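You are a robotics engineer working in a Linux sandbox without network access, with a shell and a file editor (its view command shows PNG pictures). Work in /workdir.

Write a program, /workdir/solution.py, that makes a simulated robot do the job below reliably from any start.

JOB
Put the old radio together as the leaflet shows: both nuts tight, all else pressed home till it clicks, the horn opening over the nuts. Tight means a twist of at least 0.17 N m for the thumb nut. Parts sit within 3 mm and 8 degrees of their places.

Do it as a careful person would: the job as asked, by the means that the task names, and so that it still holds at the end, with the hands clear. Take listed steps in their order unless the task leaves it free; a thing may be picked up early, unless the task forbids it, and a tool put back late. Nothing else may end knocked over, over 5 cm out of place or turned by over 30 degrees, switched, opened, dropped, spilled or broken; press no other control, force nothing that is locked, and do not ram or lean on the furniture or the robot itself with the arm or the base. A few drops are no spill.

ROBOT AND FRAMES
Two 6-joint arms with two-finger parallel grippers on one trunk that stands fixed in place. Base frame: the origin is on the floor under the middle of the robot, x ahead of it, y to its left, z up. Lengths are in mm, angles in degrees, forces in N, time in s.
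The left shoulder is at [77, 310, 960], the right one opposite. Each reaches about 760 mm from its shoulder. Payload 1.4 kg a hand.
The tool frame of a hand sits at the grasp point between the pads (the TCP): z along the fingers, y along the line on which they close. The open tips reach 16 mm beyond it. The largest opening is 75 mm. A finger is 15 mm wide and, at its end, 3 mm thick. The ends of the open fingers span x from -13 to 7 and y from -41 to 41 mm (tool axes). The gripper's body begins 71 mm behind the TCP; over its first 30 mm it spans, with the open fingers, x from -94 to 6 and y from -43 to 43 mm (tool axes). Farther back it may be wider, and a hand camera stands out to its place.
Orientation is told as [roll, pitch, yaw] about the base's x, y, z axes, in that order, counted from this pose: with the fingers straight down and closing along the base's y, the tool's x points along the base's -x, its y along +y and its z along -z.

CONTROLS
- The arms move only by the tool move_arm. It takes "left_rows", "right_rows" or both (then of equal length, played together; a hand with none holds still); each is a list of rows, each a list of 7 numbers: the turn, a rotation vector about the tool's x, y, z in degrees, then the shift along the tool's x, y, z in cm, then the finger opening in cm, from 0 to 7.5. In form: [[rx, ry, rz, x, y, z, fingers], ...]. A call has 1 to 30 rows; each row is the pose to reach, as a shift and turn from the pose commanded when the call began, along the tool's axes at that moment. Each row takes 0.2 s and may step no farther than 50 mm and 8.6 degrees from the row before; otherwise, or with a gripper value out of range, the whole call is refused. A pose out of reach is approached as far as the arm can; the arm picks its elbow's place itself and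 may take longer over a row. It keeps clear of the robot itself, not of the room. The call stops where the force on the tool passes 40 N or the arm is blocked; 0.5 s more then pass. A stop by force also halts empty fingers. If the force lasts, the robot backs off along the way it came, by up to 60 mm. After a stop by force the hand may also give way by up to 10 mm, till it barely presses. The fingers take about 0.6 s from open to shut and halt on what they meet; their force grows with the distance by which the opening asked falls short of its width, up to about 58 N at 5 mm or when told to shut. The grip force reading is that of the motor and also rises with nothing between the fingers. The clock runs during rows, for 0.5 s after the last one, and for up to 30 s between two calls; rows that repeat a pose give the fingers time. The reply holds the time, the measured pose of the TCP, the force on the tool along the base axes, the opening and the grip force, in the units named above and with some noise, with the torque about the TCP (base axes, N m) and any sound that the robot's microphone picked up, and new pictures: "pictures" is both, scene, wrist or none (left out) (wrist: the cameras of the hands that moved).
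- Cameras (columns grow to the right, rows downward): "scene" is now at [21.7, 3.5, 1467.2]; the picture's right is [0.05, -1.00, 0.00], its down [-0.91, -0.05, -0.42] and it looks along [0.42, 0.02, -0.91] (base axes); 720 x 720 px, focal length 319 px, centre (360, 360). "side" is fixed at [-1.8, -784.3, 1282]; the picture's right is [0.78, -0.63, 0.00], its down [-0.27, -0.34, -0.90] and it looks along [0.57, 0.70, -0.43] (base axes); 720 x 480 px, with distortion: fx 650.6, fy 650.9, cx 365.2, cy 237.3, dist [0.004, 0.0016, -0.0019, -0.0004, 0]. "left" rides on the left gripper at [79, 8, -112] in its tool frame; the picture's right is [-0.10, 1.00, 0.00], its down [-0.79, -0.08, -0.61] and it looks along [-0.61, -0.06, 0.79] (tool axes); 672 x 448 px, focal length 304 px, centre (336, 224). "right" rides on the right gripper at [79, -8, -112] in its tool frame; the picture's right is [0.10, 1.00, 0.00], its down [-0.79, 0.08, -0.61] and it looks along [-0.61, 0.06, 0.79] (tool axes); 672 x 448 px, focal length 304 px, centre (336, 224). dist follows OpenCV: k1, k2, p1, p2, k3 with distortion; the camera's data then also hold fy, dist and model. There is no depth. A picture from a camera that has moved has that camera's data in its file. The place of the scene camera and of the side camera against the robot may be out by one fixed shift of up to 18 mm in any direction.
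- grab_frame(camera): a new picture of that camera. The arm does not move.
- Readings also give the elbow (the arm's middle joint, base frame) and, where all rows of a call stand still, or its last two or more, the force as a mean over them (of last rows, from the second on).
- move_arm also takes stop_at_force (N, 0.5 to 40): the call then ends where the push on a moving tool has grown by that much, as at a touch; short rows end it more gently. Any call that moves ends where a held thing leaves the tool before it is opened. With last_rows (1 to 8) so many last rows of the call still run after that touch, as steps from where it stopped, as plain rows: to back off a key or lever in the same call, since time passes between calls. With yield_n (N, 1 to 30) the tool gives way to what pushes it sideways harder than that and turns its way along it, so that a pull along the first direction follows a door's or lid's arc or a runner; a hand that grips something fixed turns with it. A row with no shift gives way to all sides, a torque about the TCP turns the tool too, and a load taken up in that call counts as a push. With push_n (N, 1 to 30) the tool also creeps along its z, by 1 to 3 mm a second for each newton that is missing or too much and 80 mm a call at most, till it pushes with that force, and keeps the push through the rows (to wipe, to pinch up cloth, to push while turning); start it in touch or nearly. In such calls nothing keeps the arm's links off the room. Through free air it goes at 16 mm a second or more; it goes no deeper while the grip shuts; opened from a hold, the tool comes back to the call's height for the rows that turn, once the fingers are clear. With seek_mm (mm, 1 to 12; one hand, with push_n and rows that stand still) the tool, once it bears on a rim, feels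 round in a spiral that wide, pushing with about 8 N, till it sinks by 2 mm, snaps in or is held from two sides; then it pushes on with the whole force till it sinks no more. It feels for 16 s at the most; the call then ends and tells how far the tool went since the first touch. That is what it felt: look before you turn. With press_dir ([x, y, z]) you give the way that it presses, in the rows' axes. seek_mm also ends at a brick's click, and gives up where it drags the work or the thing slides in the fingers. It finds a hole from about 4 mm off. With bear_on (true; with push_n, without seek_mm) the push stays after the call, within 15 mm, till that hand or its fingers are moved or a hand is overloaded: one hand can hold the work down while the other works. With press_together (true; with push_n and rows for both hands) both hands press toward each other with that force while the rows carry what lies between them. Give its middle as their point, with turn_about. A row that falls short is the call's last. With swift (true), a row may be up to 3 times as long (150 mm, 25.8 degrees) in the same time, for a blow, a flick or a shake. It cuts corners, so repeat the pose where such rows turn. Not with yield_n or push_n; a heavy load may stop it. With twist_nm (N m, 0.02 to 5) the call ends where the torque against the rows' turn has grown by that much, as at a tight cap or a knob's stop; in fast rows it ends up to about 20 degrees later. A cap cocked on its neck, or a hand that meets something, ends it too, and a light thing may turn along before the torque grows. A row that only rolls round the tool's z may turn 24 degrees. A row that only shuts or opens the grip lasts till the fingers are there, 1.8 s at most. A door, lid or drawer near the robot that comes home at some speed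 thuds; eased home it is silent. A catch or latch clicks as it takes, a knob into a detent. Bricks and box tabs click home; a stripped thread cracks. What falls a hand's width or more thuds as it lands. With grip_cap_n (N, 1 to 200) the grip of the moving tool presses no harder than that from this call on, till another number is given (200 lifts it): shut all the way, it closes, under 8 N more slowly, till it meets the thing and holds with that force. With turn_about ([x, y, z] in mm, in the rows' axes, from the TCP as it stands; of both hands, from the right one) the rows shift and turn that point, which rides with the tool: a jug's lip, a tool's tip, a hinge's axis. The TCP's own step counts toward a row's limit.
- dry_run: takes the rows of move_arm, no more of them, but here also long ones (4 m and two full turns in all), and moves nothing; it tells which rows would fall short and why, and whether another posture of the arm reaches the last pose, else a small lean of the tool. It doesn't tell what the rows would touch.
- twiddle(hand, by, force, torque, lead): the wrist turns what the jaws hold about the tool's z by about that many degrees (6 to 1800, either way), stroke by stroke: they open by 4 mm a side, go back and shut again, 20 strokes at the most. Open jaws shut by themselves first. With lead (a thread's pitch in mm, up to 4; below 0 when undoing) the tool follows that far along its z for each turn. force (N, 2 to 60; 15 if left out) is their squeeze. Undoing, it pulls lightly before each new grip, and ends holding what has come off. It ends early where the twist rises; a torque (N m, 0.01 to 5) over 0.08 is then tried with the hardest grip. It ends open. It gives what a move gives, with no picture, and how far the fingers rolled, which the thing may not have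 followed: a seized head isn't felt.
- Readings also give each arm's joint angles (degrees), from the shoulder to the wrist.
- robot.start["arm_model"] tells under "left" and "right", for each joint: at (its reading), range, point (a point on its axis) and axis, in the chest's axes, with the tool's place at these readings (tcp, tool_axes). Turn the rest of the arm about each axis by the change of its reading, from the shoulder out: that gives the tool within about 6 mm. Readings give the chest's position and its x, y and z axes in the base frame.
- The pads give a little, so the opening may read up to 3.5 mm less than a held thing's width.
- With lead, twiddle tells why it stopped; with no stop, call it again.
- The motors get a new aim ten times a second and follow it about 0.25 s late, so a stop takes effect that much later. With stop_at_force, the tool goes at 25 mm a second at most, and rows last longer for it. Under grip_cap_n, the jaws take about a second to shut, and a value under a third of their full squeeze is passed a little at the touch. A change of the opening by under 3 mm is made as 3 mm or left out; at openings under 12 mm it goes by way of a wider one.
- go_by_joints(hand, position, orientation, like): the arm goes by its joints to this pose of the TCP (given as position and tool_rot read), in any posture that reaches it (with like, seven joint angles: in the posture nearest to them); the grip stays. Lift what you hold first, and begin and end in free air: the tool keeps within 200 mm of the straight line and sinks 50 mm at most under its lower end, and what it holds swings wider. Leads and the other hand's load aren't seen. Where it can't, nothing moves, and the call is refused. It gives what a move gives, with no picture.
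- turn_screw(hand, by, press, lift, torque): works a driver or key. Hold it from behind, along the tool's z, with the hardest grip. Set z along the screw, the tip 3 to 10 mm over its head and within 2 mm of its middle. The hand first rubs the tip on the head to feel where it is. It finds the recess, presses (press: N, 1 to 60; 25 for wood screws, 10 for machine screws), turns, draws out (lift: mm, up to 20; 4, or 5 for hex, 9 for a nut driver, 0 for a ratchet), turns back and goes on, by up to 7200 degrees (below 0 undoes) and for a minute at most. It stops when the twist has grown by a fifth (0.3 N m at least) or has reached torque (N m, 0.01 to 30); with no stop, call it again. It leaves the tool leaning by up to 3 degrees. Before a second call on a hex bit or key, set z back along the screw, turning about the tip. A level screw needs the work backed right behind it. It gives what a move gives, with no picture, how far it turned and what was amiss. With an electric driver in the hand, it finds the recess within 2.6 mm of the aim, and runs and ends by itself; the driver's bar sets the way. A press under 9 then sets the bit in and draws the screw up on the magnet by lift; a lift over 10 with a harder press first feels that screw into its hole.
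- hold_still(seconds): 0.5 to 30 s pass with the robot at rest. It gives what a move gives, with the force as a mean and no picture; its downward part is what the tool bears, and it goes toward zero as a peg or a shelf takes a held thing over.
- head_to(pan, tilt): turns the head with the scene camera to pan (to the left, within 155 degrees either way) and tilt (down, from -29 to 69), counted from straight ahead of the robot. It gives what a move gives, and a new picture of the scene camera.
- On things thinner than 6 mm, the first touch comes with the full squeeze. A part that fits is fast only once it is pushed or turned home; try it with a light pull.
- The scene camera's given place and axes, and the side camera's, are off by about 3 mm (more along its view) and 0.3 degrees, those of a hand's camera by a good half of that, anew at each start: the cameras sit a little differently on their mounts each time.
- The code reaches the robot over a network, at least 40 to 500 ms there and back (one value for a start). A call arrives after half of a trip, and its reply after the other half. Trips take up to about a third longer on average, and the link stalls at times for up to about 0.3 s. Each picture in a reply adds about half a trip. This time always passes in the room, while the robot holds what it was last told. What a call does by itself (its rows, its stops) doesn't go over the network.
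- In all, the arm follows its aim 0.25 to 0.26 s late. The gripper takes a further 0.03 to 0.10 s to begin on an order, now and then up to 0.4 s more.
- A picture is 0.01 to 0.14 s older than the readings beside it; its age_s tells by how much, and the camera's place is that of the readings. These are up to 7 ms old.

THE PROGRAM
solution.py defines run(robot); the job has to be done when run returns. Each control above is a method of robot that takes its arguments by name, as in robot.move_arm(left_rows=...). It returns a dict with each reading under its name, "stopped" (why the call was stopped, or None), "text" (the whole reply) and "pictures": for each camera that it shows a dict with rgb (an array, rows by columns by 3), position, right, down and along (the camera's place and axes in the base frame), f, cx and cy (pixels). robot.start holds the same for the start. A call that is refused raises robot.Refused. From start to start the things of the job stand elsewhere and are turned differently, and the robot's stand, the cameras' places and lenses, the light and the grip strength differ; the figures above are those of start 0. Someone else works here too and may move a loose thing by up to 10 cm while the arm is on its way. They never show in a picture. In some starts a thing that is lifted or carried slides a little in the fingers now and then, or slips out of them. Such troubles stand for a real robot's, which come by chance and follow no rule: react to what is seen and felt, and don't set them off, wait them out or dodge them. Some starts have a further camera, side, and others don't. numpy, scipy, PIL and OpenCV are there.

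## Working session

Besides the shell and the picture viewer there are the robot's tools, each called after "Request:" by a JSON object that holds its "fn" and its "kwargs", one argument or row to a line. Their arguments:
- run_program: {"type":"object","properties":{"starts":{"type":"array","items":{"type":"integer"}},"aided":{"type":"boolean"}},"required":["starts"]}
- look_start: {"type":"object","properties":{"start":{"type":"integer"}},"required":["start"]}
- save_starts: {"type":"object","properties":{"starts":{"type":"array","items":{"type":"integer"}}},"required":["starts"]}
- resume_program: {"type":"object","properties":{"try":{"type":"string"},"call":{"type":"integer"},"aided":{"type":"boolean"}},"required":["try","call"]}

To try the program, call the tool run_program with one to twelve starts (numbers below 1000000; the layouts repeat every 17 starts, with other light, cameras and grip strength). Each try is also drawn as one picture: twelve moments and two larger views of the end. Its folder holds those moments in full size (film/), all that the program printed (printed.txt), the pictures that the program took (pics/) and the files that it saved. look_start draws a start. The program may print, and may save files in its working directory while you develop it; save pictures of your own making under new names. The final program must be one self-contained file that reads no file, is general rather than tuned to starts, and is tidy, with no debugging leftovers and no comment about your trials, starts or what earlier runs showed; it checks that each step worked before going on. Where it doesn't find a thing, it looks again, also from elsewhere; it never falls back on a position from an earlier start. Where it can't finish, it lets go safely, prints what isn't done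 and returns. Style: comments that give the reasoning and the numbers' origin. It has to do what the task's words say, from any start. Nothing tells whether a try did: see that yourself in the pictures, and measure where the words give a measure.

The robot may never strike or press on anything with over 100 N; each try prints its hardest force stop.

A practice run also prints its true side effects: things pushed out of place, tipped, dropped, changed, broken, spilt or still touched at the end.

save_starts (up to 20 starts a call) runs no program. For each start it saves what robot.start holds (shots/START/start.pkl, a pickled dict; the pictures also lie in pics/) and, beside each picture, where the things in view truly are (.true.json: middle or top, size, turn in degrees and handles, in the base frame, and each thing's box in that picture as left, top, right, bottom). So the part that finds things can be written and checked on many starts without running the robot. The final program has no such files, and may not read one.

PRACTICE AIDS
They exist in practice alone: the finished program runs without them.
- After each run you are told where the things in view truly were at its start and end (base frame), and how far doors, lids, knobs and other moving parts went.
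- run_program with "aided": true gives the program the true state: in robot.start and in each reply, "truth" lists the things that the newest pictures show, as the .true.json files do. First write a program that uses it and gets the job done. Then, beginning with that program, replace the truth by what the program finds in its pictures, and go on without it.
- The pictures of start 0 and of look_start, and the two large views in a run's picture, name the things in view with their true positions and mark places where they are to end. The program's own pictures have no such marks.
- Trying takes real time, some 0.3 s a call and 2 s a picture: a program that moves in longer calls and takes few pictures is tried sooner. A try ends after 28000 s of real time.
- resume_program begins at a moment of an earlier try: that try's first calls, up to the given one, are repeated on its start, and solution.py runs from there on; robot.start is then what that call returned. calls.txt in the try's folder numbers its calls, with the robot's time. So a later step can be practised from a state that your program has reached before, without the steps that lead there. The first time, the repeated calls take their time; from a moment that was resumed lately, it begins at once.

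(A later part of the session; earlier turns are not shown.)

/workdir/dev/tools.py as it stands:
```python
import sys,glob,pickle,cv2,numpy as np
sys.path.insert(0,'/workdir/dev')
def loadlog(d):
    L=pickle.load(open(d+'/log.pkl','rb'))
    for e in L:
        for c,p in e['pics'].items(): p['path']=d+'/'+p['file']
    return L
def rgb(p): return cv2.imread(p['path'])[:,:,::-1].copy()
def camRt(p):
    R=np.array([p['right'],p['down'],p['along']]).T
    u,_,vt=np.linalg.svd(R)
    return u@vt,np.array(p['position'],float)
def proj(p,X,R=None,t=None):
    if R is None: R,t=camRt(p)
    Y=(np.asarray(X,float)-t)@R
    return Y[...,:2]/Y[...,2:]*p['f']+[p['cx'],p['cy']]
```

```bash
cd /workdir; cat src/g_work.py src/z_debug.py dev/x3.py
```

```text
# ---------------------------------------------------------------------------------------------
# The work.
# ---------------------------------------------------------------------------------------------

class Worker:
    def __init__(self, robot):
        self.robot, self.bench = robot, Bench()
        self.arms = [Arm(robot, "left"), Arm(robot, "right")]
        self.planner = Planner(self.bench, self.arms)

    # ----- Getting ready

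    def get_ready(self):
        for arm in self.arms:
            # The hands start high above the table and only draw farther off.
            arm.travel(np.linspace(arm.q, arm.parked, 30))
        for pan, tilt in [(0, 56), (0, 45), (15, 62), (-15, 62)]:
            picture = self.robot.head_to(pan=pan, tilt=tilt)["pictures"]["scene"]
            if self.bench.first_sight(picture):
                break
        else:
            raise Setback("the cabinet is not to be seen")
        self.bench.survey(picture)
        TRACE("survey", self.bench, picture)
        for arm in self.arms:
            self.calibrate(arm)

    def calibration_views(self, arm):
        """Joint angles, well clear of everything, at which the hand's camera sees the cabinet."""
        yaw, tilt, lean, aside, far = self.planner.random.uniform(
            (-110, -50, -30, -80, 210), (110, 30, 30, 80, 340), (2500, 5)).T
        tools = turn(Z, yaw) @ turn(Y, tilt) @ turn(X, lean) @ FINGERS_DOWN
        # The cabinet is to show below the picture's middle, where the fingers do not hide it.
        sight = carry(tools, carry(turn(Y, -20), Z))
        tools[:, :3, 3] = (self.bench.cabinet[:3, 3] + np.outer(aside, Y) - sight * far[:, None]
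                           - carry(tools, arm.mount[:3, 3]))
        q = arm.joints(tools[sight[:, 2] < -0.5])
        q = q[arm.slack(q) > 10]
        centres, radii = arm.balls(q, 75)
        return q[self.bench.clearance(centres, radii + 25) > 25]

    def calibrate(self, arm):
        """Finds the joints' offsets and the camera's seat from views of the cabinet."""
        bench, views, sightings = self.bench, self.calibration_views(arm), []
        # The task's figures: joints up to 6 degrees off, the head camera up to 18 mm, a hand's
        # camera about 2 mm and 0.2 degrees. Play and sag blur each view by 0.15 degrees, 0.7 mm.
        spread, start = np.repeat([3.0, 12, 2, 0.2], (6, 3, 3, 3)), arm.errors.copy()
        blur = np.diag(np.repeat([0.15, 0.7], 3) ** 2)

        def miss(errors, q, camera):
            off = inv(arm.camera(q, errors)) @ camera
            return np.concatenate([turn_of(off), off[..., :3, 3]], -1)

        def misses(errors):
            return np.concatenate([(errors - start) / spread] + [
                root @ miss(errors, q, camera) for q, camera, root in sightings])

        unsure = np.diag(spread ** 2)
        for _ in range(16):
            slopes = np.stack([miss(arm.errors + 0.1 * step, views, arm.camera(views)) / 0.1
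                               for step in np.eye(15)], -1)
            doubts = slopes @ unsure @ np.swapaxes(slopes, 1, 2)
            # The view that tells the most is next, if it is not far to go.
            k = np.argmax(np.linalg.slogdet(doubts + blur)[1] - np.abs(views - arm.q).max(1) / 60)
            goal, views = views[k], views[np.abs(views - views[k]).max(1) > 12]
            degrees = np.clip(2 * np.sqrt(np.diag(doubts[k])[:3].max()), 0.6, 4.5)
            self.go(arm, goal, spare=5 * degrees)
            view = bench.look(arm)
            T, found, weight = bench.find_cabinet(view, arm, degrees)
            TRACE("calibration", view, CABINET, T, found, degrees)
            if found > 0.7:
                root = np.linalg.inv(np.linalg.cholesky(np.linalg.inv(weight) + blur))
                sightings.append((arm.q, bench.cabinet @ inv(T) @ view.T, root))
                solution = least_squares(misses, arm.errors, loss="soft_l1", f_scale=2)
                arm.errors, unsure = solution.x, np.linalg.inv(solution.jac.T @ solution.jac)
                TRACE("errors", arm, solution.fun[15:])
            if len(sightings) == 7:
                return
        if len(sightings) < 4:
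            raise Setback(f"the {arm.name} hand's camera does not find the cabinet")

    # ----- Moving

    def go(self, arm, goal, spare=0):
        """Takes the arm through free air to these joint angles, with the other out of the way."""
        for other in self.arms:
            if other is not arm:
                self.park(other)
        if not arm.travel(self.planner.route(arm, goal, spare)):
            raise Setback("the arm met something on its way")

    def park(self, arm):
        if np.abs(arm.q - arm.parked).max() > 3:
            arm.travel(self.planner.route(arm, arm.parked))

    def survey(self):
        for arm in self.arms:
            self.park(arm)
        picture = self.robot.grab_frame(camera="scene")["pictures"]["scene"]
        self.bench.survey(picture)
        TRACE("survey", self.bench, picture)

    # ----- Taking and laying down

    def take(self, arm, thing, grip, start):
        """Picks a thing up. Tells False if it lies otherwise than planned, so as to plan anew."""
        bench, kind = self.bench, thing.kind
        width, planned = kind.widths[grip], start @ kind.grips[grip]
        thing.T, arm.gap = start, width + ROOM
        self.go(arm, arm.joints(planned @ shift(-STAND_OFF * Z)))
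        if not bench.find_loose(bench.look(arm), arm, thing, 20):
            thing.T = None
            raise Setback("it is not where it was")
        aim = thing.T @ kind.grips[grip]
        off = inv(planned) @ aim
        TRACE("take", thing, off)
        if np.linalg.norm(off[:3, 3]) > 10 or np.linalg.norm(turn_of(off)) > 12:
            return False
        if not arm.straight(aim @ shift(-0.6 * STAND_OFF * Z), aim):
            raise Setback("the fingers met something")
        bench.find_loose(bench.look(arm), arm, thing, 4)
        aim = thing.T @ kind.grips[grip]
        TRACE("at grip", thing, inv(arm.tool()) @ aim)
        if np.linalg.norm((inv(arm.tool()) @ aim)[:3, 3]) > 2:
            arm.straight(aim)
        # The pads bring it to their middle and square to them; the rest of the miss remains.
        off = inv(arm.tool()) @ aim
        arm.fingers(0)
        TRACE("gripped", arm, thing, width, off)
        if not -5 < arm.opening - width < 3:
            raise Setback("the fingers did not close on it as they should")
        arm.grip = shift(off[:3, 3] * (1, 0, 1)) @ turn(Y, turn_of(off)[1]) @ inv(kind.grips[grip])
        arm.held, thing.T = thing, None
        arm.straight(shift(LIFT * Z) @ arm.tool(), speed=0.4)
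        return True

    def check_hold(self, arm, view):
        if self.bench.find_held(view, arm) < 0.3 and arm.opening < 8:
            arm.held = None
            raise Setback("it slipped out of the fingers")

    def lay_down(self, arm, end):
        thing = arm.held
        self.go(arm, arm.joints(shift(LIFT * Z) @ end @ inv(arm.grip)))
        self.check_hold(arm, self.bench.look(arm))
        arm.straight(end @ inv(arm.grip), speed=0.25, free=False)
        TRACE("laid", arm, arm.tool() @ arm.grip @ inv(end), arm.command - arm.q)
        self.let_go(arm, ROOM)
        thing.T = end
        arm.straight(arm.tool() @ shift(-STAND_OFF * Z), speed=0.4)

    def let_go(self, arm, room):
        arm.fingers(arm.opening + 2 + room)
        arm.held = None

    # ----- Fitting

    def line_up(self, arm, place, height):
        """Brings the held part to about this height over its place. Gives that place as seen."""
        for _ in range(4):
            view = self.bench.look(arm)
            self.check_hold(arm, view)
            cabinet = self.bench.find_socket(view, arm, place[:3, 3])
            if cabinet is None:
                raise Setback("its place is not to be seen")
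            seat = cabinet @ place
            miss = inv(shift(height * Z) @ seat) @ arm.tool() @ arm.grip
            TRACE("line up", arm, miss, inv(self.bench.cabinet @ place) @ seat)
            if np.linalg.norm(miss[:3, 3]) < 3 and np.linalg.norm(turn_of(miss)) < 2:
                break
            arm.straight(shift(height * Z) @ seat @ inv(arm.grip))
        return seat

    def offset(self, arm, seat):
        """How far the held part is from its seat, in the base's axes."""
        return (arm.tool() @ arm.grip)[:3, 3] - seat[:3, 3]

    def feel_in(self, arm, seat, rim, short, aside, sway=1.5, deep=6):
        """Lowers the part past the rim, swaying. Gives where it got to, from its seat."""
        ahead = unit((seat[:3, 3] - arm.links(arm.q)[1][:3, 3]) * (1, 1, 0))
        side, rows = np.cross(Z, ahead), np.arange(14)
        heights = np.r_[rim + 2, np.linspace(rim + 1.5, rim - deep, 12), rim - deep]
        sways = aside + sway * np.sin(np.pi / 2.5 * (rows - 1)) * (rows > 0) * (rows < 12)
        moves = np.outer(heights, Z) + np.outer(sways, side) - short * ahead
        arm.follow(arm.reaching(shift(moves) @ seat @ inv(arm.grip)), free=False)
        off = self.offset(arm, seat)
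        return np.array([off @ ahead, off @ side, off[2]])

    def push(self, arm, seat, force, ahead=0):
        """Pushes the held part down with this force, keeping it upright."""
        at = (arm.tool() @ arm.grip)[:3, 3] - ahead * Z
        return arm.bear(pose(seat[:3, :3], at) @ inv(arm.grip), at, force)


import os, pickle, time
np.set_printoptions(precision=1, suppress=True, linewidth=200)
_LOG = open("log.txt", "a")
_N = [0]


def say(*a):
    print("%6.1f" % (time.time() - _T0[0]), *a, file=_LOG, flush=True)


_T0 = [time.time()]


def _six(T):
    return "%s %s" % (T[:3, 3], turn_of(T))


def _overlay(view, items, name, text="", pad=25, size=(420, 320), flip=True):
    im = np.clip(view.rgb, 0, 255).astype(np.uint8)
    im[view.free == 0] = im[view.free == 0] * .75 + (0, 0, 40)
    uv = np.vstack([view.project(carry(T, s.edges(carry(inv(T), view.eye))[0]))[0] for s, T in items] + [np.zeros((0, 2))])
    wh = np.array(im.shape[1::-1])
    uv = uv[((uv >= 0) & (uv < wh)).all(1)]
    lo, hi = (np.zeros(2, int), wh) if len(uv) == 0 else (np.clip(uv.min(0) - pad, 0, wh - 20).astype(int), (uv.max(0) + pad).astype(int))
    im = im[lo[1]:hi[1], lo[0]:hi[0]]
    k = min(size[0] / im.shape[1], size[1] / im.shape[0])
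    im = cv2.resize(im, None, fx=k, fy=k, interpolation=cv2.INTER_CUBIC)
    for a in np.round((uv - lo + .5) * k - .5).astype(int):
        if 0 <= a[0] < im.shape[1] and 0 <= a[1] < im.shape[0]:
            im[a[1]:a[1] + 1 + (k > 2), a[0]:a[0] + 1 + (k > 2)] = (0, 255, 255)
    im = np.ascontiguousarray(im[::-1, ::-1] if flip else im)
    _N[0] += 1
    cv2.putText(im, "%d %s %s" % (_N[0], name, text), (3, 13), 0, .45, (255, 255, 0), 1, cv2.LINE_AA)
    os.makedirs("o", exist_ok=True)
    cv2.imwrite("o/%04d_%s.jpg" % (_N[0], name), im[:, :, ::-1], [1, 92])
    return "#%d" % _N[0]


def TRACE(what, *a):
    if what in ("socket", "loose", "held", "calibration", "seated"):
        text = " ".join("%.2f" % x for x in a[3:])
        say("  ", what, _overlay(a[0], [a[1:3]], what, text), text, a[2][:3, 3], "z", np.round(a[2][:3, 2], 2).tolist())
    elif what == "survey":
        view = View(a[1])
        view.T = a[0].head_error @ view.T
        say(what, _overlay(view, a[0].standing(), what, size=(1100, 500), flip=False), "cabinet", _six(a[0].cabinet),
            [t.kind.name for t in a[0].things if t.T is None and t.place is None])
    elif what == "creep":
        D = inv(a[0].camera(a[0].q, np.zeros(15))) @ View(a[1]).T
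        say("   creep", np.round(D[:3, 3], 2).tolist(), np.round(turn_of(D), 2).tolist(), "lead", np.round(a[0].lead, 2).tolist())
    elif what == "errors":
        say("  ", what, a[0].name, a[0].errors, "rms %.2f" % np.sqrt(np.mean(a[1] ** 2)))
    elif what == "plan":
        G = a[0].kind.grips[a[2]]
        say("PLAN", a[0].kind.name, "LR"[a[1]], "grip", a[2], "at", G[:3, 3], "z", np.round(G[:3, 2], 2).tolist(), "cost %.1f take %.1f put %.1f" % a[3:6], "final" if a[6] else "spare")
    else:
        say(" ", what, *[_six(x) if isinstance(x, np.ndarray) and x.shape == (4, 4) else "%s gap %.1f" % (x.name, x.opening) if isinstance(x, Arm)
                         else x.kind.name if isinstance(x, Thing) else "%.2f" % x if isinstance(x, float) else x for x in a])


class Spy:
    """Logs every call and keeps the pictures' data."""

    def __init__(self, robot):
        self.robot, self.start, self.Refused, self.n, self.last = robot, robot.start, robot.Refused, 0, robot.start
        self.calls = open("replies.txt", "a")

    def __getattr__(self, name):
        def call(**kw):
            r = self.last = getattr(self.robot, name)(**kw)
            self.n += 1
            opts = {k: (len(v) if k.endswith("rows") and isinstance(v, list) else np.round(v, 2).tolist() if isinstance(v, list) else v) for k, v in kw.items()}
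            print("=== %d %s %s\n%s" % (self.n, name, opts, r["text"]), file=self.calls, flush=True)
            if r.get("stopped"):
                say("  call", self.n, "STOPPED", r["stopped"])
            return r
        return call


def keep_state(w, name):
    state = dict(bench={k: v for k, v in vars(w.bench).items() if k != "things"}, things=[(t.T, t.place) for t in w.bench.things],
                 arms=[dict(errors=a.errors, gap=a.gap, aim=a.aim, command=a.command, wood=a.wood, grip=a.grip, held=w.bench.things.index(a.held) if a.held else None) for a in w.arms])
    pickle.dump(state, open("state_%s.pkl" % name, "wb"))
    say("STATE", name, "call", w.robot.n)


def load_state(w, path):
    state = pickle.load(open(path, "rb"))
    vars(w.bench).update(state["bench"])
    for t, (T, place) in zip(w.bench.things, state["things"]):
        t.T, t.place = T, place
    for a, s in zip(w.arms, state["arms"]):
        vars(a).update(s, held=None if s["held"] is None else w.bench.things[s["held"]])


def readings(w, arm, seat, tag):
    r = arm.reply
    say("   ", tag, "h", w.offset(arm, seat), "F", r.get(arm.name + "_mean force", r[arm.name + "_ft_force"]), "T", r[arm.name + "_wrist_torque"], "lag", arm.command - arm.q, "gap", arm.opening, "t", r["t"], r.get("heard", ""))


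def truth(w, word):
    return [(t.get("middle"), t.get("turn", t.get("turned"))) for t in w.robot.last.get("truth", []) if word in t["name"]]


def screw(w, arm, thing, seat, cap, strokes):
    b = w.bench
    part = pose(seat[:3, :3], (arm.tool() @ arm.grip)[:3, 3])
    angles = np.arange(0, -181, -5.)
    low = pose(seat[:3, :3], seat[:3, 3] + 2 * Z)
    q = arm.joints(low @ turn(Z, angles) @ inv(arm.grip))
    ok = (arm.slack(q) > 0) & (b.clearance(*arm.balls(q, 31), thing) > -1)
    span = -angles[np.argmin(np.r_[ok, False]) - 1]
    say("span", span, "tilt", angle(arm.tool()[:3, 2], -Z), "slack", arm.slack(q)[::3], "room", b.clearance(*arm.balls(q, 31), thing)[::3])
    n = int(np.ceil(span / 14))
    share = np.r_[0, np.cumsum(np.r_[0.5, np.ones(n - 1), 0.5])] / n
    for k in range(strokes):
        at = part[:3, 3]
        path = arm.joints(part @ turn(Z, -span * share) @ inv(arm.grip))
        wound = path - np.array([(3 if k < 4 else 1) * arm.levers(p, at)[:, 2] for p in path]) / STIFFNESS
        if k:
            back = path[::-1]
            rows = np.vstack([path[-1], path[-1], back[1:], path[0], path[0], wound, wound[-1]])
            gaps = np.r_[0, np.full(len(back) + 1, 31), np.zeros(len(wound) + 2)]
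            if len(rows) > 30:
                m = len(back) + 2
                arm.play(rows[:m], gaps[:m], swift=True)
                rows, gaps = rows[m:], gaps[m:]
        else:
            rows, gaps = np.vstack([wound, wound[-1]]), np.zeros(len(wound) + 1)
        arm.aim = path[-1]
        arm.play(rows, gaps, swift=True, grip_cap_n=cap)
        readings(w, arm, seat, "stroke %d twist %.2f grip %.0f" % (k, arm.twist(at), arm.reply[arm.name + "_grasp_force"]))
        if k % 3 == 0 or arm.twist(at) > 0.15:
            view = b.look(arm)
            T, found, _ = view.fit(NUT.shape, arm.tool() @ arm.grip, seat, (1, 1, 1, 2, 2, 4), (3, 3, 2, 2, 1, 1, 1))
            TRACE("seated", view, NUT.shape, T, found)
            say("     nut", T[:3, 3] - seat[:3, 3], truth(w, "nut"))
        if arm.twist(at) > 0.15:
            tight = getattr(thing, "tight", 0) + 1
            thing.tight = tight
            if tight >= 2:
                if cap >= w.top_cap:
                    break
                cap = cap + 14
        part = pose(seat[:3, :3], np.r_[part[:2, 3], max(part[2, 3] - 0.35, seat[2, 3] + 1)])
    arm.play(np.tile(arm.q, (2, 1)), grip_cap_n=200)


def run(robot):
    w = Worker(Spy(robot))
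    start = int(os.getcwd().split("start")[-1]) if "start" in os.getcwd() else 8
    w.get_ready()
    keep_state(w, "ready")
    b = w.bench
    todo = {8: [(0, 1), (1, 1), (2, 0)], 5: [(3, 1), (4, 0), (5, 1), (7, 0)], 0: [(10, 1), (6, 0), (11, 1)], 3: [(11, 0), (9, 0), (8, 0), (10, 0)]}[start]
    for n, pecks in todo:
        thing = b.things[n]
        try:
            for k in range(6):
                m = w.planner.next_move(thing, b.cabinet @ SEATS[n], 0)
                if m is None:
                    say("no plan")
                    break
                hand, grip, begin, end, final = m
                arm = w.arms[hand]
                if not w.take(arm, thing, grip, begin):
                    continue
                if not final:
                    w.lay_down(arm, end)
                    continue
                place, rim = inv(b.cabinet) @ end, DEPTHS[n]
                w.go(arm, arm.joints(shift((rim + 12) * Z) @ end @ inv(arm.grip)))
                seat = w.line_up(arm, place, rim + 3)
                keep_state(w, "lined%d" % n)
                say("tilt", angle(arm.tool()[:3, 2], -Z), "lever", (seat[:3, 3] - arm.links(arm.q)[1][:3, 3]))
                tries = [(-2.5, 0), (2.5, 0), (4.5, 0), (0.7, 2.5), (0.7, -2.5)] * pecks + [(0.7, 0), (2.5, 0), (1, 1.5), (1, -1.5)]
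                for i, (short, aside) in enumerate(tries):
                    off = w.feel_in(arm, seat, rim, short, aside, deep=4 if thing.kind is NUT else 6)
                    say("   peck", short, aside, "->", off - rim * Z, "lag", arm.command - arm.q, arm.reply[arm.name + "_ft_force"])
                    inside = off[2] < rim - 3 or (thing.kind is NUT and np.linalg.norm(off[:2]) < 1.2)
                    if i >= 5 * pecks and inside:
                        break
                    arm.straight(shift((rim + 3) * Z) @ seat @ inv(arm.grip))
                    if i == 5 * pecks - 1:
                        seat = w.line_up(arm, place, rim + 3)
                keep_state(w, "in%d" % n)
                if thing.kind is NUT:
                    w.top_cap = 14 if n == 1 else 50
                    screw(w, arm, thing, seat, 14, 24)
                else:
                    for force in (2, 4, 8, 12, 16, 20, 25, 30):
                        w.push(arm, seat, force, np.clip(w.offset(arm, seat)[2], 0, 8 if force < 5 else 3))
                        readings(w, arm, seat, "pushed %d" % force)
                        if arm.reply.get("heard") or np.linalg.norm(w.offset(arm, seat)[:2]) > 6:
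                            break
                    for force in (3, 1):
                        w.push(arm, seat, force)
                        readings(w, arm, seat, "eased %d" % force)
                view = b.look(arm)
                b.find_held(view, arm)
                cab = b.find_socket(view, arm, place[:3, 3])
                if cab is not None:
                    TRACE("rel held", inv(cab @ place) @ arm.tool() @ arm.grip)
                w.let_go(arm, RELEASE)
                readings(w, arm, seat, "opened")
                arm.straight(arm.tool() @ shift(-30 * Z))
                view = b.look(arm)
                T, found, _ = view.fit(thing.kind.shape, seat, seat, (2, 2, 2, 2, 2, 4), (3, 3, 2, 2, 1, 1, 1))
                TRACE("seated", view, thing.kind.shape, T, found)
                thing.place = place
                cab = b.find_socket(view, arm, place[:3, 3])
                if cab is not None:
                    TRACE("rel", inv(cab @ place) @ T)
                break
        except Setback as e:
            say("SETBACK", e)
            if arm.held:
                break
            w.survey()
    for arm in w.arms:
        w.park(arm)
```

```bash
cd /workdir; cat dev/t6.py dev/lib.py dev/replay.py dev/t15.py dev/build.sh; cat dev/mock.py | head -150
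```

```text
import os;os.environ['OMP_NUM_THREADS']='1';os.environ['OPENBLAS_NUM_THREADS']='1'
exec(open('/workdir/dev/lib.py').read());from par import pmap
cv2.setNumThreads(0)
DEBUG=[]
NAME={'link':'brass link','thumb nut':'thumb nut','horn':'speaker horn','coil holder':'coil holder'}
def tname(k): return NAME.get(k.name) or {'knob':'radio knob','valve':'radio valve','coil':'tuning coil'}[k.name.split()[1]]
def one(a):
    d,p,truth=a
    t0=time.time();b=Bench();ok=b.first_sight(p);t1=time.time();b.survey(p);t2=time.time()
    off=b.cabinet[:3,3]-truth[0]['centre']-[0,0,25];s=''
    for th in b.things:
        if th.T is None: s+=' NONE:'+th.kind.name;continue
        c=carry(th.T,th.kind.shape.middle)-off;e=min((c-t['centre'] for t in truth if t['name']==tname(th.kind)),key=np.linalg.norm)
        if np.linalg.norm(e)>6: s+=' %s%s'%(th.kind.name,e.round())
    before=[t.T for t in b.things]
    print(d[-8:],ok,'%.1f %.1f'%(t1-t0,t2-t1),s,flush=True)
    if len(sys.argv)>1:
        for x in DEBUG: print('  %s %s %.1f sc %.0f sh %.2f f %.2f'%x)
    v=View(p);v.T=b.head_error@v.T
    return d,(b.cabinet,b.table,b.wall,b.rim,before),overlay(v,b.standing(),size=(800,330) if len(sys.argv)==1 else (1600,700),rgb=p['rgb'],pad=12 if len(sys.argv)==1 else 60)
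R=pmap(one,[a for a in scenes() if len(sys.argv)==1 or a[0][-2:] in sys.argv[1:]])
ims=[r[2] for r in R]
if len(sys.argv)==1:
    pickle.dump({r[0]:r[1] for r in R},open('dev/benches.pkl','wb'));tile(ims[:8],2);tile(ims[8:],2,'v/b.png')
else: tile(ims,1)
import sys,glob,pickle,time,os
sys.path.insert(0,'/workdir/dev')
for _f in sorted(glob.glob('/workdir/src/[a-y]_*.py')): exec(compile(open(_f).read(),_f,'exec'))
np.set_printoptions(precision=2,suppress=True,linewidth=170)
def loadlog(d):
    L=pickle.load(open(d+'/log.pkl','rb'))
    for e in L:
        for c,p in e['pics'].items(): p['path']=d+'/'+p['file']
    return L
def withrgb(p): return dict(p,rgb=cv2.imread(p['path'])[:,:,::-1].copy())
def tile(ims,cols,out='/workdir/v/a.png'):
    H=max(i.shape[0] for i in ims);W=max(i.shape[1] for i in ims)
    ims=[cv2.copyMakeBorder(np.ascontiguousarray(i),0,H-i.shape[0],0,W-i.shape[1],0) for i in ims]
    while len(ims)%cols: ims.append(ims[0]*0)
    cv2.imwrite(out,np.vstack([np.hstack(ims[i:i+cols]) for i in range(0,len(ims),cols)])[:,:,::-1])
def overlay(view,items,pad=12,size=(400,300),flip=False,rgb=None):
    im=np.clip(view.rgb,0,255).astype(np.uint8) if rgb is None else rgb
    im=im.copy();im[view.free==0]=im[view.free==0]*.75+(0,0,30)
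    U=[view.project(carry(T,s.edges(carry(inv(T),view.eye))[0]))[0] for s,T in items];uv=np.vstack(U)
    lo=np.clip(uv.min(0)-pad,0,np.array(im.shape[1::-1])-20).astype(int);hi=np.maximum(uv.max(0)+pad,lo+20).astype(int);im=im[lo[1]:hi[1],lo[0]:hi[0]]
    k=min(size[0]/im.shape[1],size[1]/im.shape[0]);im=cv2.resize(im,None,fx=k,fy=k,interpolation=cv2.INTER_CUBIC)
    for a in np.round((uv-lo+.5)*k-.5).astype(int):
        if 0<=a[0]<im.shape[1] and 0<=a[1]<im.shape[0]: im[a[1]:a[1]+1+(k>3),a[0]:a[0]+1+(k>3)]=(0,255,255)
    return im[::-1,::-1] if flip else im
def scenes():
    for d in sorted(glob.glob('/workdir/runs/00[467]_*')):
        L=loadlog(d)
        if len(L)>3: yield d,withrgb(L[3]['pics']['scene']),L[0]['truth']
KINDS=PARTS+[HOLDER]
def truth_poses(truth):
    """cabinet pose and the part poses (in the order of KINDS) from a full truth list"""
    c=truth[0];cab=shift(np.array(c['centre'])+[0,0,25])@turn(Z,c['yaw']+90);out=[]
    assert len(truth)==14
    for k,t in zip(KINDS,truth[1:]):
        n=t['name'];y=t['yaw'];tilt=t['tilt']
        R={'brass link':turn(Z,y),'radio valve':turn(Z,y+90)@turn(X,-tilt),'tuning coil':turn(Z,y)@turn(Y,tilt),'speaker horn':turn(Z,y-90)@turn(Y,tilt),'coil holder':turn(Z,y+90)}.get(n,pose())
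        out.append(shift(t['centre'])@R@shift(-k.shape.middle))
    return cab,out
"""old hand pictures with calibrated poses"""
import re,json
def layout_truth():
    return {int(d[-2:])%17:t for d,p,t in scenes()}
class _R: start={h+k:v for h in('left','right') for k,v in(('_tool_rot',[0,0,0]),('_position',[300,0,1000]))}
def replay(d):
    S=pickle.load(open(d+'/state_ready.pkl','rb'));b=Bench();vars(b).update(S['bench'])
    for t,(T,place) in zip(b.things,S['things']): t.T=T
    files=[f for f in sorted(glob.glob(d+'/pics/*.json')) if not os.path.basename(f).startswith('000') and 'scene' not in f]
    reply={};out=[];k=0
    for block in open(d+'/replies.txt').read().split('=== ')[1:]:
        head,*lines=block.split('\n');n=int(head.split()[0])
        for l in lines:
            m=re.match(r'((?:left|right)_(?:position|tool_rot|finger_gap)): (.*)',l)
            if m: reply[m[1]]=json.loads(m[2])
        if 'grab_frame' in head and 'scene' not in head:
            h='left' if 'left' in head else 'right';p=json.load(open(files[k]));assert h in files[k];p['path']=files[k][:-4]+'png';k+=1
            out.append((n,h,dict(reply),p))
    return b,S,out
def arm_of(S,h,reply,p):
    a=Arm(_R,h);a.errors=S['arms'][h=='right']['errors'];a.wood=S['arms'][h=='right']['wood'];a.reply=reply;a.picture=lambda:withrgb(p);return a
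import os;os.environ['OMP_NUM_THREADS']='1';os.environ['OPENBLAS_NUM_THREADS']='1'
exec(open('/workdir/dev/lib.py').read());exec(open('/workdir/dev/replay.py').read());from par import pmap
cv2.setNumThreads(0)
LT=layout_truth();LOG=[]
def TRACE(w,*a): LOG.append(a)
CASES={'012_start0':[(35,10),(73,6),(75,6),(77,6),(79,6),(85,11),(87,11),(89,11),(91,11)],'012_start3':[(34,11),(69,9),(95,8),(97,8),(99,8),(105,10)],'012_start5':[(35,3),(39,4),(67,5),(69,5)],'012_start8':[(34,0),(36,0),(70,1)],'010_start8':[(66,3),(125,5)]}
def one(a):
    r,n,i=a;b,S,out=replay('runs/'+r);_,h,reply,p=[o for o in out if o[0]==n][0];arm=arm_of(S,h,reply,p)
    cab,TT=truth_poses(LT[int(r.split('start')[1])%17]);off=b.cabinet@inv(cab)
    th=b.things[i];sh=th.kind.shape;LOG.clear();t0=time.time();v=b.look(arm);t1=time.time();ok=b.find_loose(v,arm,th,6)
    T=min((off@T for T,k in zip(TT,KINDS) if k is th.kind),key=lambda T:np.linalg.norm(T[:3,3]-th.T[:3,3]))
    print(r,n,th.kind.name,ok,'err',carry(th.T,sh.middle)-carry(T,sh.middle),'%.1f deg'%angle(T[:3,2],th.T[:3,2]),'t %.1f %.1f'%(t1-t0,time.time()-t1),['%.2f %.2f %.0f'%l[3:] for l in LOG],flush=True)
    return overlay(LOG[0][0],[(sh,th.T)],size=(330,300),flip=True,pad=25)
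tile(pmap(one,[(r,n,i) for r,L in CASES.items() for n,i in L]),6)
#!/bin/bash
# build.sh [experiment file]  : debug build;   build.sh final : tidy build
cd /workdir
if [ "$1" = final ]; then cat src/[a-y]_*.py | grep -v '^ *TRACE(' > solution.py
else cat src/[a-y]_*.py src/z_debug.py $1 > solution.py; fi
python -m py_compile solution.py && rm -rf __pycache__ && wc -l solution.py
"""crude kinematic stand-in for the robot, to catch slips of the pen: mock.py NN"""
import os,sys,glob,pickle,shutil,time,runpy
os.environ['OMP_NUM_THREADS']='1';os.environ['OPENBLAS_NUM_THREADS']='1'
exec(open('/workdir/dev/lib.py').read())
RGB=np.array([(200,160,110),(205,160,55),(45,42,42),(120,122,125),(190,60,60),(60,125,85),(60,100,170),(120,85,68),(225,215,185),(240,240,240),(70,68,70),(215,178,124)],float)
class Mock:
    class Refused(Exception): pass
    def __init__(s,n):
        d,p,truth=[a for a in scenes() if a[0][-2:]==n][0]
        s.cab,s.T=truth_poses(truth);s.rng=np.random.default_rng(1)
        class R: start={h+k:v for h in('left','right') for k,v in(('_tool_rot',[0,0,0]),('_position',[300,0,1000]))}
        s.arms={h:Arm(R,h) for h in('left','right')};s.q={h:a.parked*[.5,1,1,1,1,1] for h,a in s.arms.items()}
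        for a in s.arms.values(): a.errors[:6]=s.rng.normal(0,1.5,6);a.errors[9:12]=s.rng.normal(0,1,3)
        s.gap={h:75. for h in s.arms};s.held={};s.head=View(p).T;s.t=0;s.cmd={};s.turned={};s.start=s.reply()
    def reply(s,stopped=None,text=''):
        r=dict(stopped=stopped,text=text,t=s.t,pictures={})
        for h,a in s.arms.items():
            T=a.tool(s.q[h],np.zeros(15))
            r.update({h+'_position':T[:3,3].round(1).tolist(),h+'_tool_rot':Rotation.from_matrix((T@FINGERS_DOWN)[:3,:3]).as_euler('xyz',degrees=True).round(1).tolist(),h+'_finger_gap':s.gap[h],h+'_ft_force':[0,0,0],h+'_wrist_torque':[0,0,0],h+'_grasp_force':0})
        return r
    def render(s,T,G,f,w,h):
        v=View(dict(rgb=np.zeros((h,w,3),np.uint8),f=f*2,cx=w,cy=h),T);px=np.stack(np.meshgrid(np.arange(2*w),np.arange(2*h)),-1)
        P=v.on_level(px,740);on=(P[...,0]>s.cab[0,3]-245)&(P[...,0]<950)&(np.abs(P[...,1]-s.cab[1,3])<600)
        im=np.where(on[...,None],RGB[0],(130,128,125)).astype(np.uint8);A=[]
        for sh,t in [(CABINET,s.cab)]+[(k.shape,t) for k,t in zip(KINDS,s.T)]:
            face=((carry(inv(t),v.eye)-sh.points)*sh.normals).sum(1)>0;uv,d=v.project(carry(t,sh.points[face]));ok=(d>30)&(uv>0).all(1)&(uv<(2*w,2*h)).all(1)
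            A.append(np.c_[uv,d,np.full(len(d),sh.fine),RGB[sh.colours[face]]*(.85+.15*(sh.normals[face]@t[2,:3]))[:,None]][ok])
        A=np.vstack(A);A=A[np.argsort(-A[:,2])]
        for u,vv,d,fi,r,g,b in A.tolist(): cv2.circle(im,(int(u*8),int(vv*8)),int(8*.66*fi*2*f/d),(r,g,b),-1,8,3)
        im=cv2.resize(im,(w,h),interpolation=cv2.INTER_AREA)
        return dict(rgb=im,f=f,cx=w/2,cy=h/2,position=G[:3,3],right=G[:3,0],down=G[:3,1],along=G[:3,2])
    def grab_frame(s,camera):
        if camera=='scene': p=s.render(s.head,s.head,319,720,720)
        else: a=s.arms[camera];p=s.render(a.camera(s.q[camera]),a.camera(s.q[camera],np.zeros(15)),304,672,448)
        return dict(pictures={camera:p},text='taken',stopped=None)
    def head_to(s,pan,tilt): return dict(s.reply(),pictures=s.grab_frame('scene')['pictures'])
    def hold_still(s,seconds): return s.reply()
    def move_arm(s,left_rows=None,right_rows=None,swift=False,**kw):
        h='left' if left_rows else 'right';rows=np.array(left_rows or right_rows);a=s.arms[h];assert len(rows)<=30 and (rows[:,6]<=7.5).all() and (rows[:,6]>=0).all()
        M=np.concatenate([pose()[None],shift(rows[:,3:6]*10)@turn(rows[:,:3])]);k=3 if swift else 1
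        assert np.linalg.norm(np.diff(M[:,:3,3],axis=0),axis=1).max()<=50*k and np.linalg.norm(turn_of(inv(M[:-1])@M[1:]),axis=1).max()<=8.6*k
        z=np.zeros(15);C=a.tool(s.cmd.get(h,s.q[h]),z);s.t+=.2*len(rows)+.8;heard=None
        for m,row in zip(M[1:],rows):
            before=a.tool(s.q[h]);s.cmd[h]=a.joints(C@m,z);s.q[h]=np.clip(s.q[h],s.cmd[h]-JOINT_PLAY,s.cmd[h]+JOINT_PLAY);g=row[6]*10;tool=a.tool(s.q[h])
            if h in s.held:
                i,G,w=s.held[h];was=before@G;now=tool@G
                n=min(range(12),key=lambda n:np.linalg.norm((carry(s.cab,SEATS[n][:3,3])-was[:3,3])[:2])+99*(PARTS[n] is not PARTS[i]));seat=s.cab@SEATS[n]
                if g<w and np.linalg.norm((seat-was)[:2,3])<4 and was[2,3]<seat[2,3]+DEPTHS[n]+1:
                    floor=seat[2,3]
                    if PARTS[i] is NUT:
                        d=-turn_of(now@inv(was))[2];s.turned[i]=s.turned.get(i,0)+d
                        floor+=max(0,7-s.turned[i]/100)
                        if s.turned[i]>700: now=turn(Z,2.5,now[:3,3])@now
                    if now[2,3]<floor:
                        if now[2,3]<floor-14 and i not in s.turned and i>2: heard='snap';s.turned[i]=1
                        tool=pose(levelled(now)[:3,:3],np.r_[seat[:2,3],floor])@inv(G);s.q[h]=a.joints(tool)
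                s.T[i]=tool@G
                if os.environ.get('V') and i==0: print(s.T[i][:3,2:].T.ravel(),now[:3,2:].T.ravel(),(a.tool(s.q[h])@G)[:3,2],s.q[h])
                if g>w: del s.held[h];s.T[i]=was
                else: g=w-1
            elif g<s.gap[h]-3:
                for i,k in enumerate(PARTS):
                    P=carry(inv(tool)@s.T[i],k.shape.points);P=P[(P[:,2]<16)&(P[:,2]>-20)&(P[:,0]<7)&(P[:,0]>-1-.85*(16-P[:,2]))&(np.abs(P[:,1])<s.gap[h]/2+1)]
                    if len(P)>5 and np.ptp(P[:,1])>g:
                        w=np.ptp(P[:,1]);s.held[h]=(i,shift(-(P[:,1].max()+P[:,1].min())/2*Y)@inv(tool)@s.T[i],w);g=w-1;break
            s.gap[h]=g
        r=s.reply()
        if heard: r['heard']=heard
        return r
d='/tmp/mock'+sys.argv[1]+('_start'+sys.argv[2] if sys.argv[2:] else '');shutil.rmtree(d,ignore_errors=True);os.makedirs(d);m=Mock(sys.argv[1]);os.chdir(d)
runpy.run_path('/workdir/solution.py')['run'](m)
print('done',m.t)
```

View /workdir/start0/pics/000_scene.png

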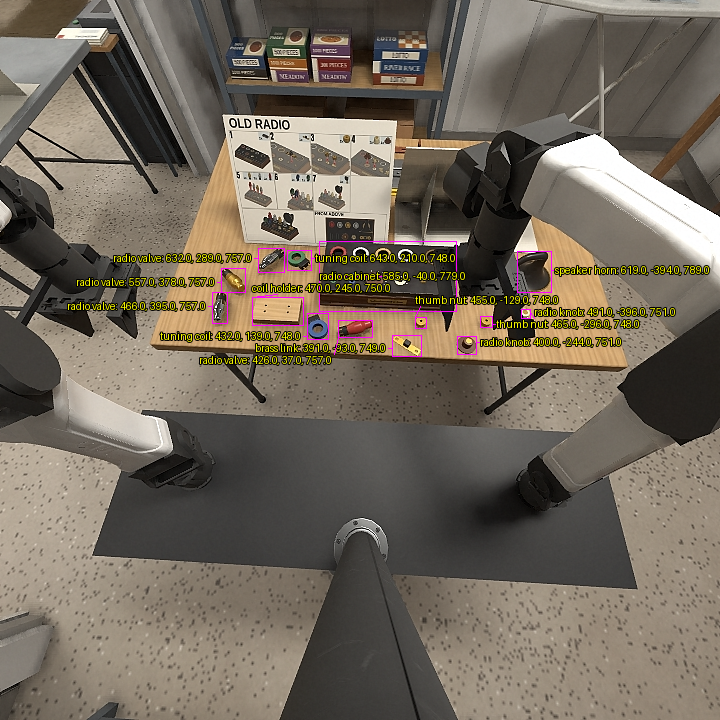

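```bash
cd /workdir; time python dev/t6.py 2>&1 | tail -20
```

```text
_start10 True 2.0 7.6  horn[-7.  1. -0.]
_start15 True 2.2 8.8  silver valve[-5. -4. -0.]
_start17 True 1.4 7.1  coil holder[ -83. -621.    0.]
_start18 True 1.4 7.1  silver valve[-6.  2. -0.] blue coil[ 14. -18. -10.]
_start19 True 1.3 7.2  blue coil[24. -4. -0.]
_start20 True 1.4 7.4 
_start22 True 1.5 6.2  horn[ 4. -5. -0.]
_start21 True 1.6 8.2 
_start23 True 1.7 6.4  horn[ 4. -5. -0.]
_start24 True 1.6 7.3 
_start25 True 1.5 8.2 
_start26 True 1.5 7.7  horn[ 6. -3. -0.]
_start28 True 1.5 6.7  green coil[ 18. -16.  -7.]
_start29 True 1.5 6.7  horn[-6.  1. -0.]
_start31 True 1.4 6.7 
_start33 True 1.4 6.4  horn[ 7. -3. -0.]
real	1m15.083s
user	2m11.808s
sys	0m11.104s
```

```bash
cd /workdir; cat dev/shapefit.py | head -80; cat dev/par.py; cat dev/mont.py
```

```text
import sys;sys.path.insert(0,'/workdir/dev')
from tools import *
exec(open('/workdir/src/a_geometry.py').read())
np.set_printoptions(precision=2,suppress=True,linewidth=160)
Shape.quick_distance=Shape.distance
PV=pickle.load(open('dev/pv.pkl','rb'))
for v in PV: v['t']=v['t']+[0,0,7]
def samp(im,uv):
    return cv2.remap(im,uv.astype(np.float32),None,cv2.INTER_LINEAR,borderMode=cv2.BORDER_CONSTANT)
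def valve(p): return Shape().lathe([(0,0,BLACK),(p[0],0,BLACK),(p[0],p[1],RED),(p[2],p[1]+.01,RED),(p[3],p[4],RED),(p[3],p[5],RED),(p[6],p[7],RED),(p[6],p[8],RED),(p[9],p[10],RED),(0,p[11],RED)]).done()
def coil(p):
    s=Shape().block((-p[0],-p[1],p[2]),(p[0],p[1],p[3]),BLACK,1.5).lathe([(p[4],-p[6],BLUE),(p[5],-p[6],BLUE),(p[5],p[6],BLUE),(p[4],p[6],BLUE)],shift([0,0,p[7]])@turn(Y,90))
    for y in(-p[8],p[8]): s.lathe([(0,0,BRASS),(p[9]*.7,.6,BRASS),(p[9],2,BRASS),(p[9],p[2]+1,BRASS),(0,p[2]+1,BRASS)],shift([0,y,0]))
    return s.done()
def link(p):
    s=Shape().block((-p[0],-p[1],0),(p[0],p[1],p[2]),BRASS).block((-p[3],-p[4],p[2]),(p[3],p[4],p[5]),BLACK,1.5)
    for x in(-p[6],p[6]): s.circle(shift([x,0,0]),p[7],p[2])
    return s.done()
def nut(p): return Shape().lathe([(0,0,BRASS),(6,0,BRASS),(6,p[1],BRASS),(p[0],p[1],BRASS),(p[0],p[2],BRASS),(p[3],p[2],BLACK),(0,p[2],BLACK)]).done()
def knob(p): return Shape().lathe([(0,0,CREAM),(p[0],0,CREAM),(p[0],p[1],CREAM),(p[2],p[1]+1,CREAM),(p[2],p[3],CREAM),(p[4],p[5],CREAM),(p[6],p[5],BRASS),(0,p[5],BRASS)]).done()
def horn(p):
    s=Shape(2).lathe([(0,0,BRASS),(p[0],0,BRASS),(p[0],p[1],BRASS),(0,p[1],BRASS)])
    s.pipe([(0,0,p[1],p[2]),(0,0,p[3],p[4]),(p[5],0,p[6],p[7]),(p[8],0,p[9],p[10]),(p[11],0,p[12],p[13])],BLACK)
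    s.lathe([(0,p[11],BLACK),(p[13],p[11],BLACK),(p[14],5,BLACK),(p[15],25,BLACK),(p[16],40,BLACK),(p[17],p[18]-1,BLACK),(p[17],p[18],BLACK),(0,p[18],BLACK)],shift([0,0,p[12]])@turn(Y,90))
    return s.done()
def studs(p):
    s=Shape()
    for y in p[:2]: s.lathe([(0,0,BRASS),(p[3],0,BRASS),(p[3],1,BRASS),(p[3]-1.5,p[4],BRASS),(p[5],p[4],BRASS),(p[5],p[6]-1,BRASS),(p[5]-1,p[6],BRASS),(0,p[6],BRASS)],shift([p[2],y,0]))
    return s.done()
def place(c,yaw,rest,mid): return shift(c)@turn(Z,yaw)@rest@shift(-np.array(mid,float))
JOBS={'valve':(valve,[13,22,12.3,16.5,40,58,11,70,81,7,86,87],[(i,place(PV[i]['pos'],y,turn(X,-85),(0,0,43.5))) for i,y in((0,100+90),(1,190),(8,52+90),(9,38+90))]),
 'coil':(coil,[8,16,11,27,14,25.5,7.5,50.5,9,2],[(i,place(PV[i]['pos'],y+180,turn(Y,90),(0,0,38))) for i,y in((2,-26),(3,-26),(4,-26),(5,-26),(6,90),(7,90))]),
 'link':(link,[38,9,2,8,7,18,29,4],[(i,place(PV[i]['pos'],-28,pose(),(0,0,9))) for i in(11,12,13,14)]),
 'nut':(nut,[12.3,4,17,3],[(i,place(PV[i]['pos'],0,pose(),(0,0,8))) for i in(15,16)]),
 'cream':(knob,[16,2,12,21,10,23,7],[(i,place(PV[i]['pos'],0,pose(),(0,0,11))) for i in(17,18)]),
 'brown':(knob,[24,2,12,21,10,23,7],[(i,place(PV[i]['pos'],0,pose(),(0,0,11))) for i in(19,)]),
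 'horn':(horn,[20,27,6.9,58,7.5,-35.5,95,9,-35,137,11,-22,147,12,15,26,41,55,52],[(i,place(PV[i]['pos'],180,turn(Y,90),(3,0,101))) for i in(23,24,25)]),
 'studs':(studs,[-89,-147,-41,7,3,3,13],[(20,shift([535,10,804]))])}
def pj(v,P):
    Q=(P-v['t'])@v['R'];return Q[:,:2]/Q[:,2:]*v['p']['f']+[335.5,223.5]
def edges(v,s,T):
    P,N=s.edges(carry(inv(T),v['t']));P=carry(T,P);n=unit((N@T[:3,:3].T@v['R'])[:,:2]);return P,n
def meas(v,uv,n,sig):
    s=np.arange(-3*sig-1,3*sig+1.1,.5);Q=uv[:,None]+s[None,:,None]*n[:,None];c=samp(v['im'],Q)
    d=c[:,2:]-c[:,:-2];m=d.mean(2,keepdims=True);g=np.sqrt(m[...,0]**2+4*((d-m)**2).mean(2))/(c.mean((1,2))[:,None]+20);s=s[1:-1]
    w=(g**2/(g.max(1,keepdims=True)**2+.03**2))**2*np.exp(-.5*(s/sig)**2)
    ok=(c.min((1,2))>0)
    return (w*s).sum(1)/(w.sum(1)+1e-9),np.clip(w.max(1),0,1)*ok
def draw(v,s,T):
    P,n=edges(v,s,T);uv=pj(v,P);lo=np.maximum(uv.min(0)-12,0).astype(int);hi=(uv.max(0)+12).astype(int);im=rgb(v['p'])[lo[1]:hi[1],lo[0]:hi[0]]
    k=min(460/im.shape[1],300/im.shape[0]);im=cv2.resize(im,None,fx=k,fy=k,interpolation=cv2.INTER_CUBIC)
    for a in (uv-lo+.5)*k-.5: cv2.circle(im,(int(round(a[0])),int(round(a[1]))),1,(0,255,255),-1)
    o=np.zeros((300,460,3),np.uint8);o[:im.shape[0],:im.shape[1]]=im[:300,:460][::-1,::-1];return o
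ims=[]
for name in sys.argv[1:]:
    f,p0,obs=JOBS[name];p=np.array(p0,float);Ts=[T for i,T in obs];vs=[PV[i] for i,T in obs]
    for v in vs: v['im']=cv2.GaussianBlur(rgb(v['p']).astype(np.float32),(0,0),.6)+.01
    # pose alone first: image shift search
    s=f(p)
    for k,v in enumerate(vs):
        P,n=edges(v,s,Ts[k]);uv=pj(v,P);G=grid(np.arange(-16,17,1.5),np.arange(-16,17,1.5));sc=[]
        for g in G:
            a=samp(v['im'],(uv+g+n)[None]);b=samp(v['im'],(uv+g-n)[None]);sc.append((np.clip(np.linalg.norm(a-b,axis=2),0,40)*(np.minimum(a,b).min(2)>0)).sum())
        g=G[np.argmax(sc)];dep=((P.mean(0)-v['t'])@v['R'])[2];v['R']=v['R']@turn(np.degrees(np.array([g[1],-g[0],0])/304.4))[:3,:3] if 0 else v['R'];d=(pj(v,P+v['R'][:,0])-uv).mean(0)[0],(pj(v,P+v['R'][:,1])-uv).mean(0)[1]
        Ts[k]=shift(v['R'][:,0]*g[0]/d[0]+v['R'][:,1]*g[1]/d[1])@Ts[k]
    T0=[T.copy() for T in Ts];xs=np.zeros((len(vs),6))
    for it,sig in enumerate([2,2,1.5,1.5,1.2,1,1,1,1,1,.8,.8,.8,.8]):
        s=f(p);n_p=len(p);H=np.zeros((n_p+6*len(vs),)*2);b=np.zeros(len(H));ss=[f(p+.05*e) for e in np.eye(n_p)] if it>1 else []
        for k,v in enumerate(vs):
            T=Ts[k];P,n=edges(v,s,T);uv=pj(v,P);off,w=meas(v,uv,n,sig);J=np.zeros((len(P),len(H)));c=carry(T,s.middle)
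            for j,s2 in enumerate(ss):
                P2,n2=edges(v,s2,T);u2=pj(v,P2);D=np.linalg.norm(uv[:,None]-u2[None],axis=2)+20*(1-np.abs(n@n2.T));m=D.argmin(1)
                J[:,j]=np.where(D.min(1)<.4,((u2[m]-uv)*n).sum(1)/.05,0)
            for j,e in enumerate(np.eye(6)*.01): J[:,n_p+6*k+j]=((pj(v,carry(shift(e[3:])@turn(e[:3],1,c),P))-uv)*n).sum(1)/.01
            H+=J.T@(J*w[:,None]);b+=J.T@(w*off)
        pr=np.r_[np.full(n_p,.3),np.tile([.5,.5,.1,.1,.1,.1] if name in('valve',) else [5,5,.1,.1,.1,.1],len(vs))]
        anchor={'valve':[11],'coil':[5],'link':[0],'nut':[2,0],'cream':[0,5],'brown':[0,5],'horn':[12,17,18],'studs':[2]}[name];pr[anchor]=1e3
        if name=='studs': pr[n_p:]=[50,50,50,1,1,1]
        x=np.linalg.solve(H+np.diag(pr),b-pr*np.r_[p-p0,xs.ravel()]);p+=x[:n_p];xs+=x[n_p:].reshape(-1,6)
        for k in range(len(vs)): e=x[n_p+6*k:n_p+6*k+6];Ts[k]=shift(e[3:])@turn(e[:3],1,carry(Ts[k],s.middle))@Ts[k]
import multiprocessing as _mp
def pmap(f,L):
    with _mp.get_context('fork').Pool(2) as p: return p.map(f,L,1)
import sys,cv2,numpy as np
# usage: mont.py out cols scale rot180 crop(x0,y0,x1,y1|-) files...
out,cols,sc,rot,crop=sys.argv[1],int(sys.argv[2]),float(sys.argv[3]),int(sys.argv[4]),sys.argv[5]
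ims=[]
for f in sys.argv[6:]:
    im=cv2.imread(f)
    if crop!='-':
        x0,y0,x1,y1=map(int,crop.split(','));im=im[y0:y1,x0:x1]
    if rot: im=im[::-1,::-1]
    im=cv2.resize(im,None,fx=sc,fy=sc,interpolation=cv2.INTER_CUBIC if sc>1 else cv2.INTER_AREA)
    cv2.putText(im,f.split('/')[-1][:-4],(3,12),0,0.45,(0,255,255),1)
    ims.append(im)
H=max(i.shape[0] for i in ims);W=max(i.shape[1] for i in ims)
ims=[cv2.copyMakeBorder(i,0,H-i.shape[0],0,W-i.shape[1],0) for i in ims]
while len(ims)%cols: ims.append(ims[0]*0)
cv2.imwrite(out,np.vstack([np.hstack(ims[i:i+cols]) for i in range(0,len(ims),cols)]))
```

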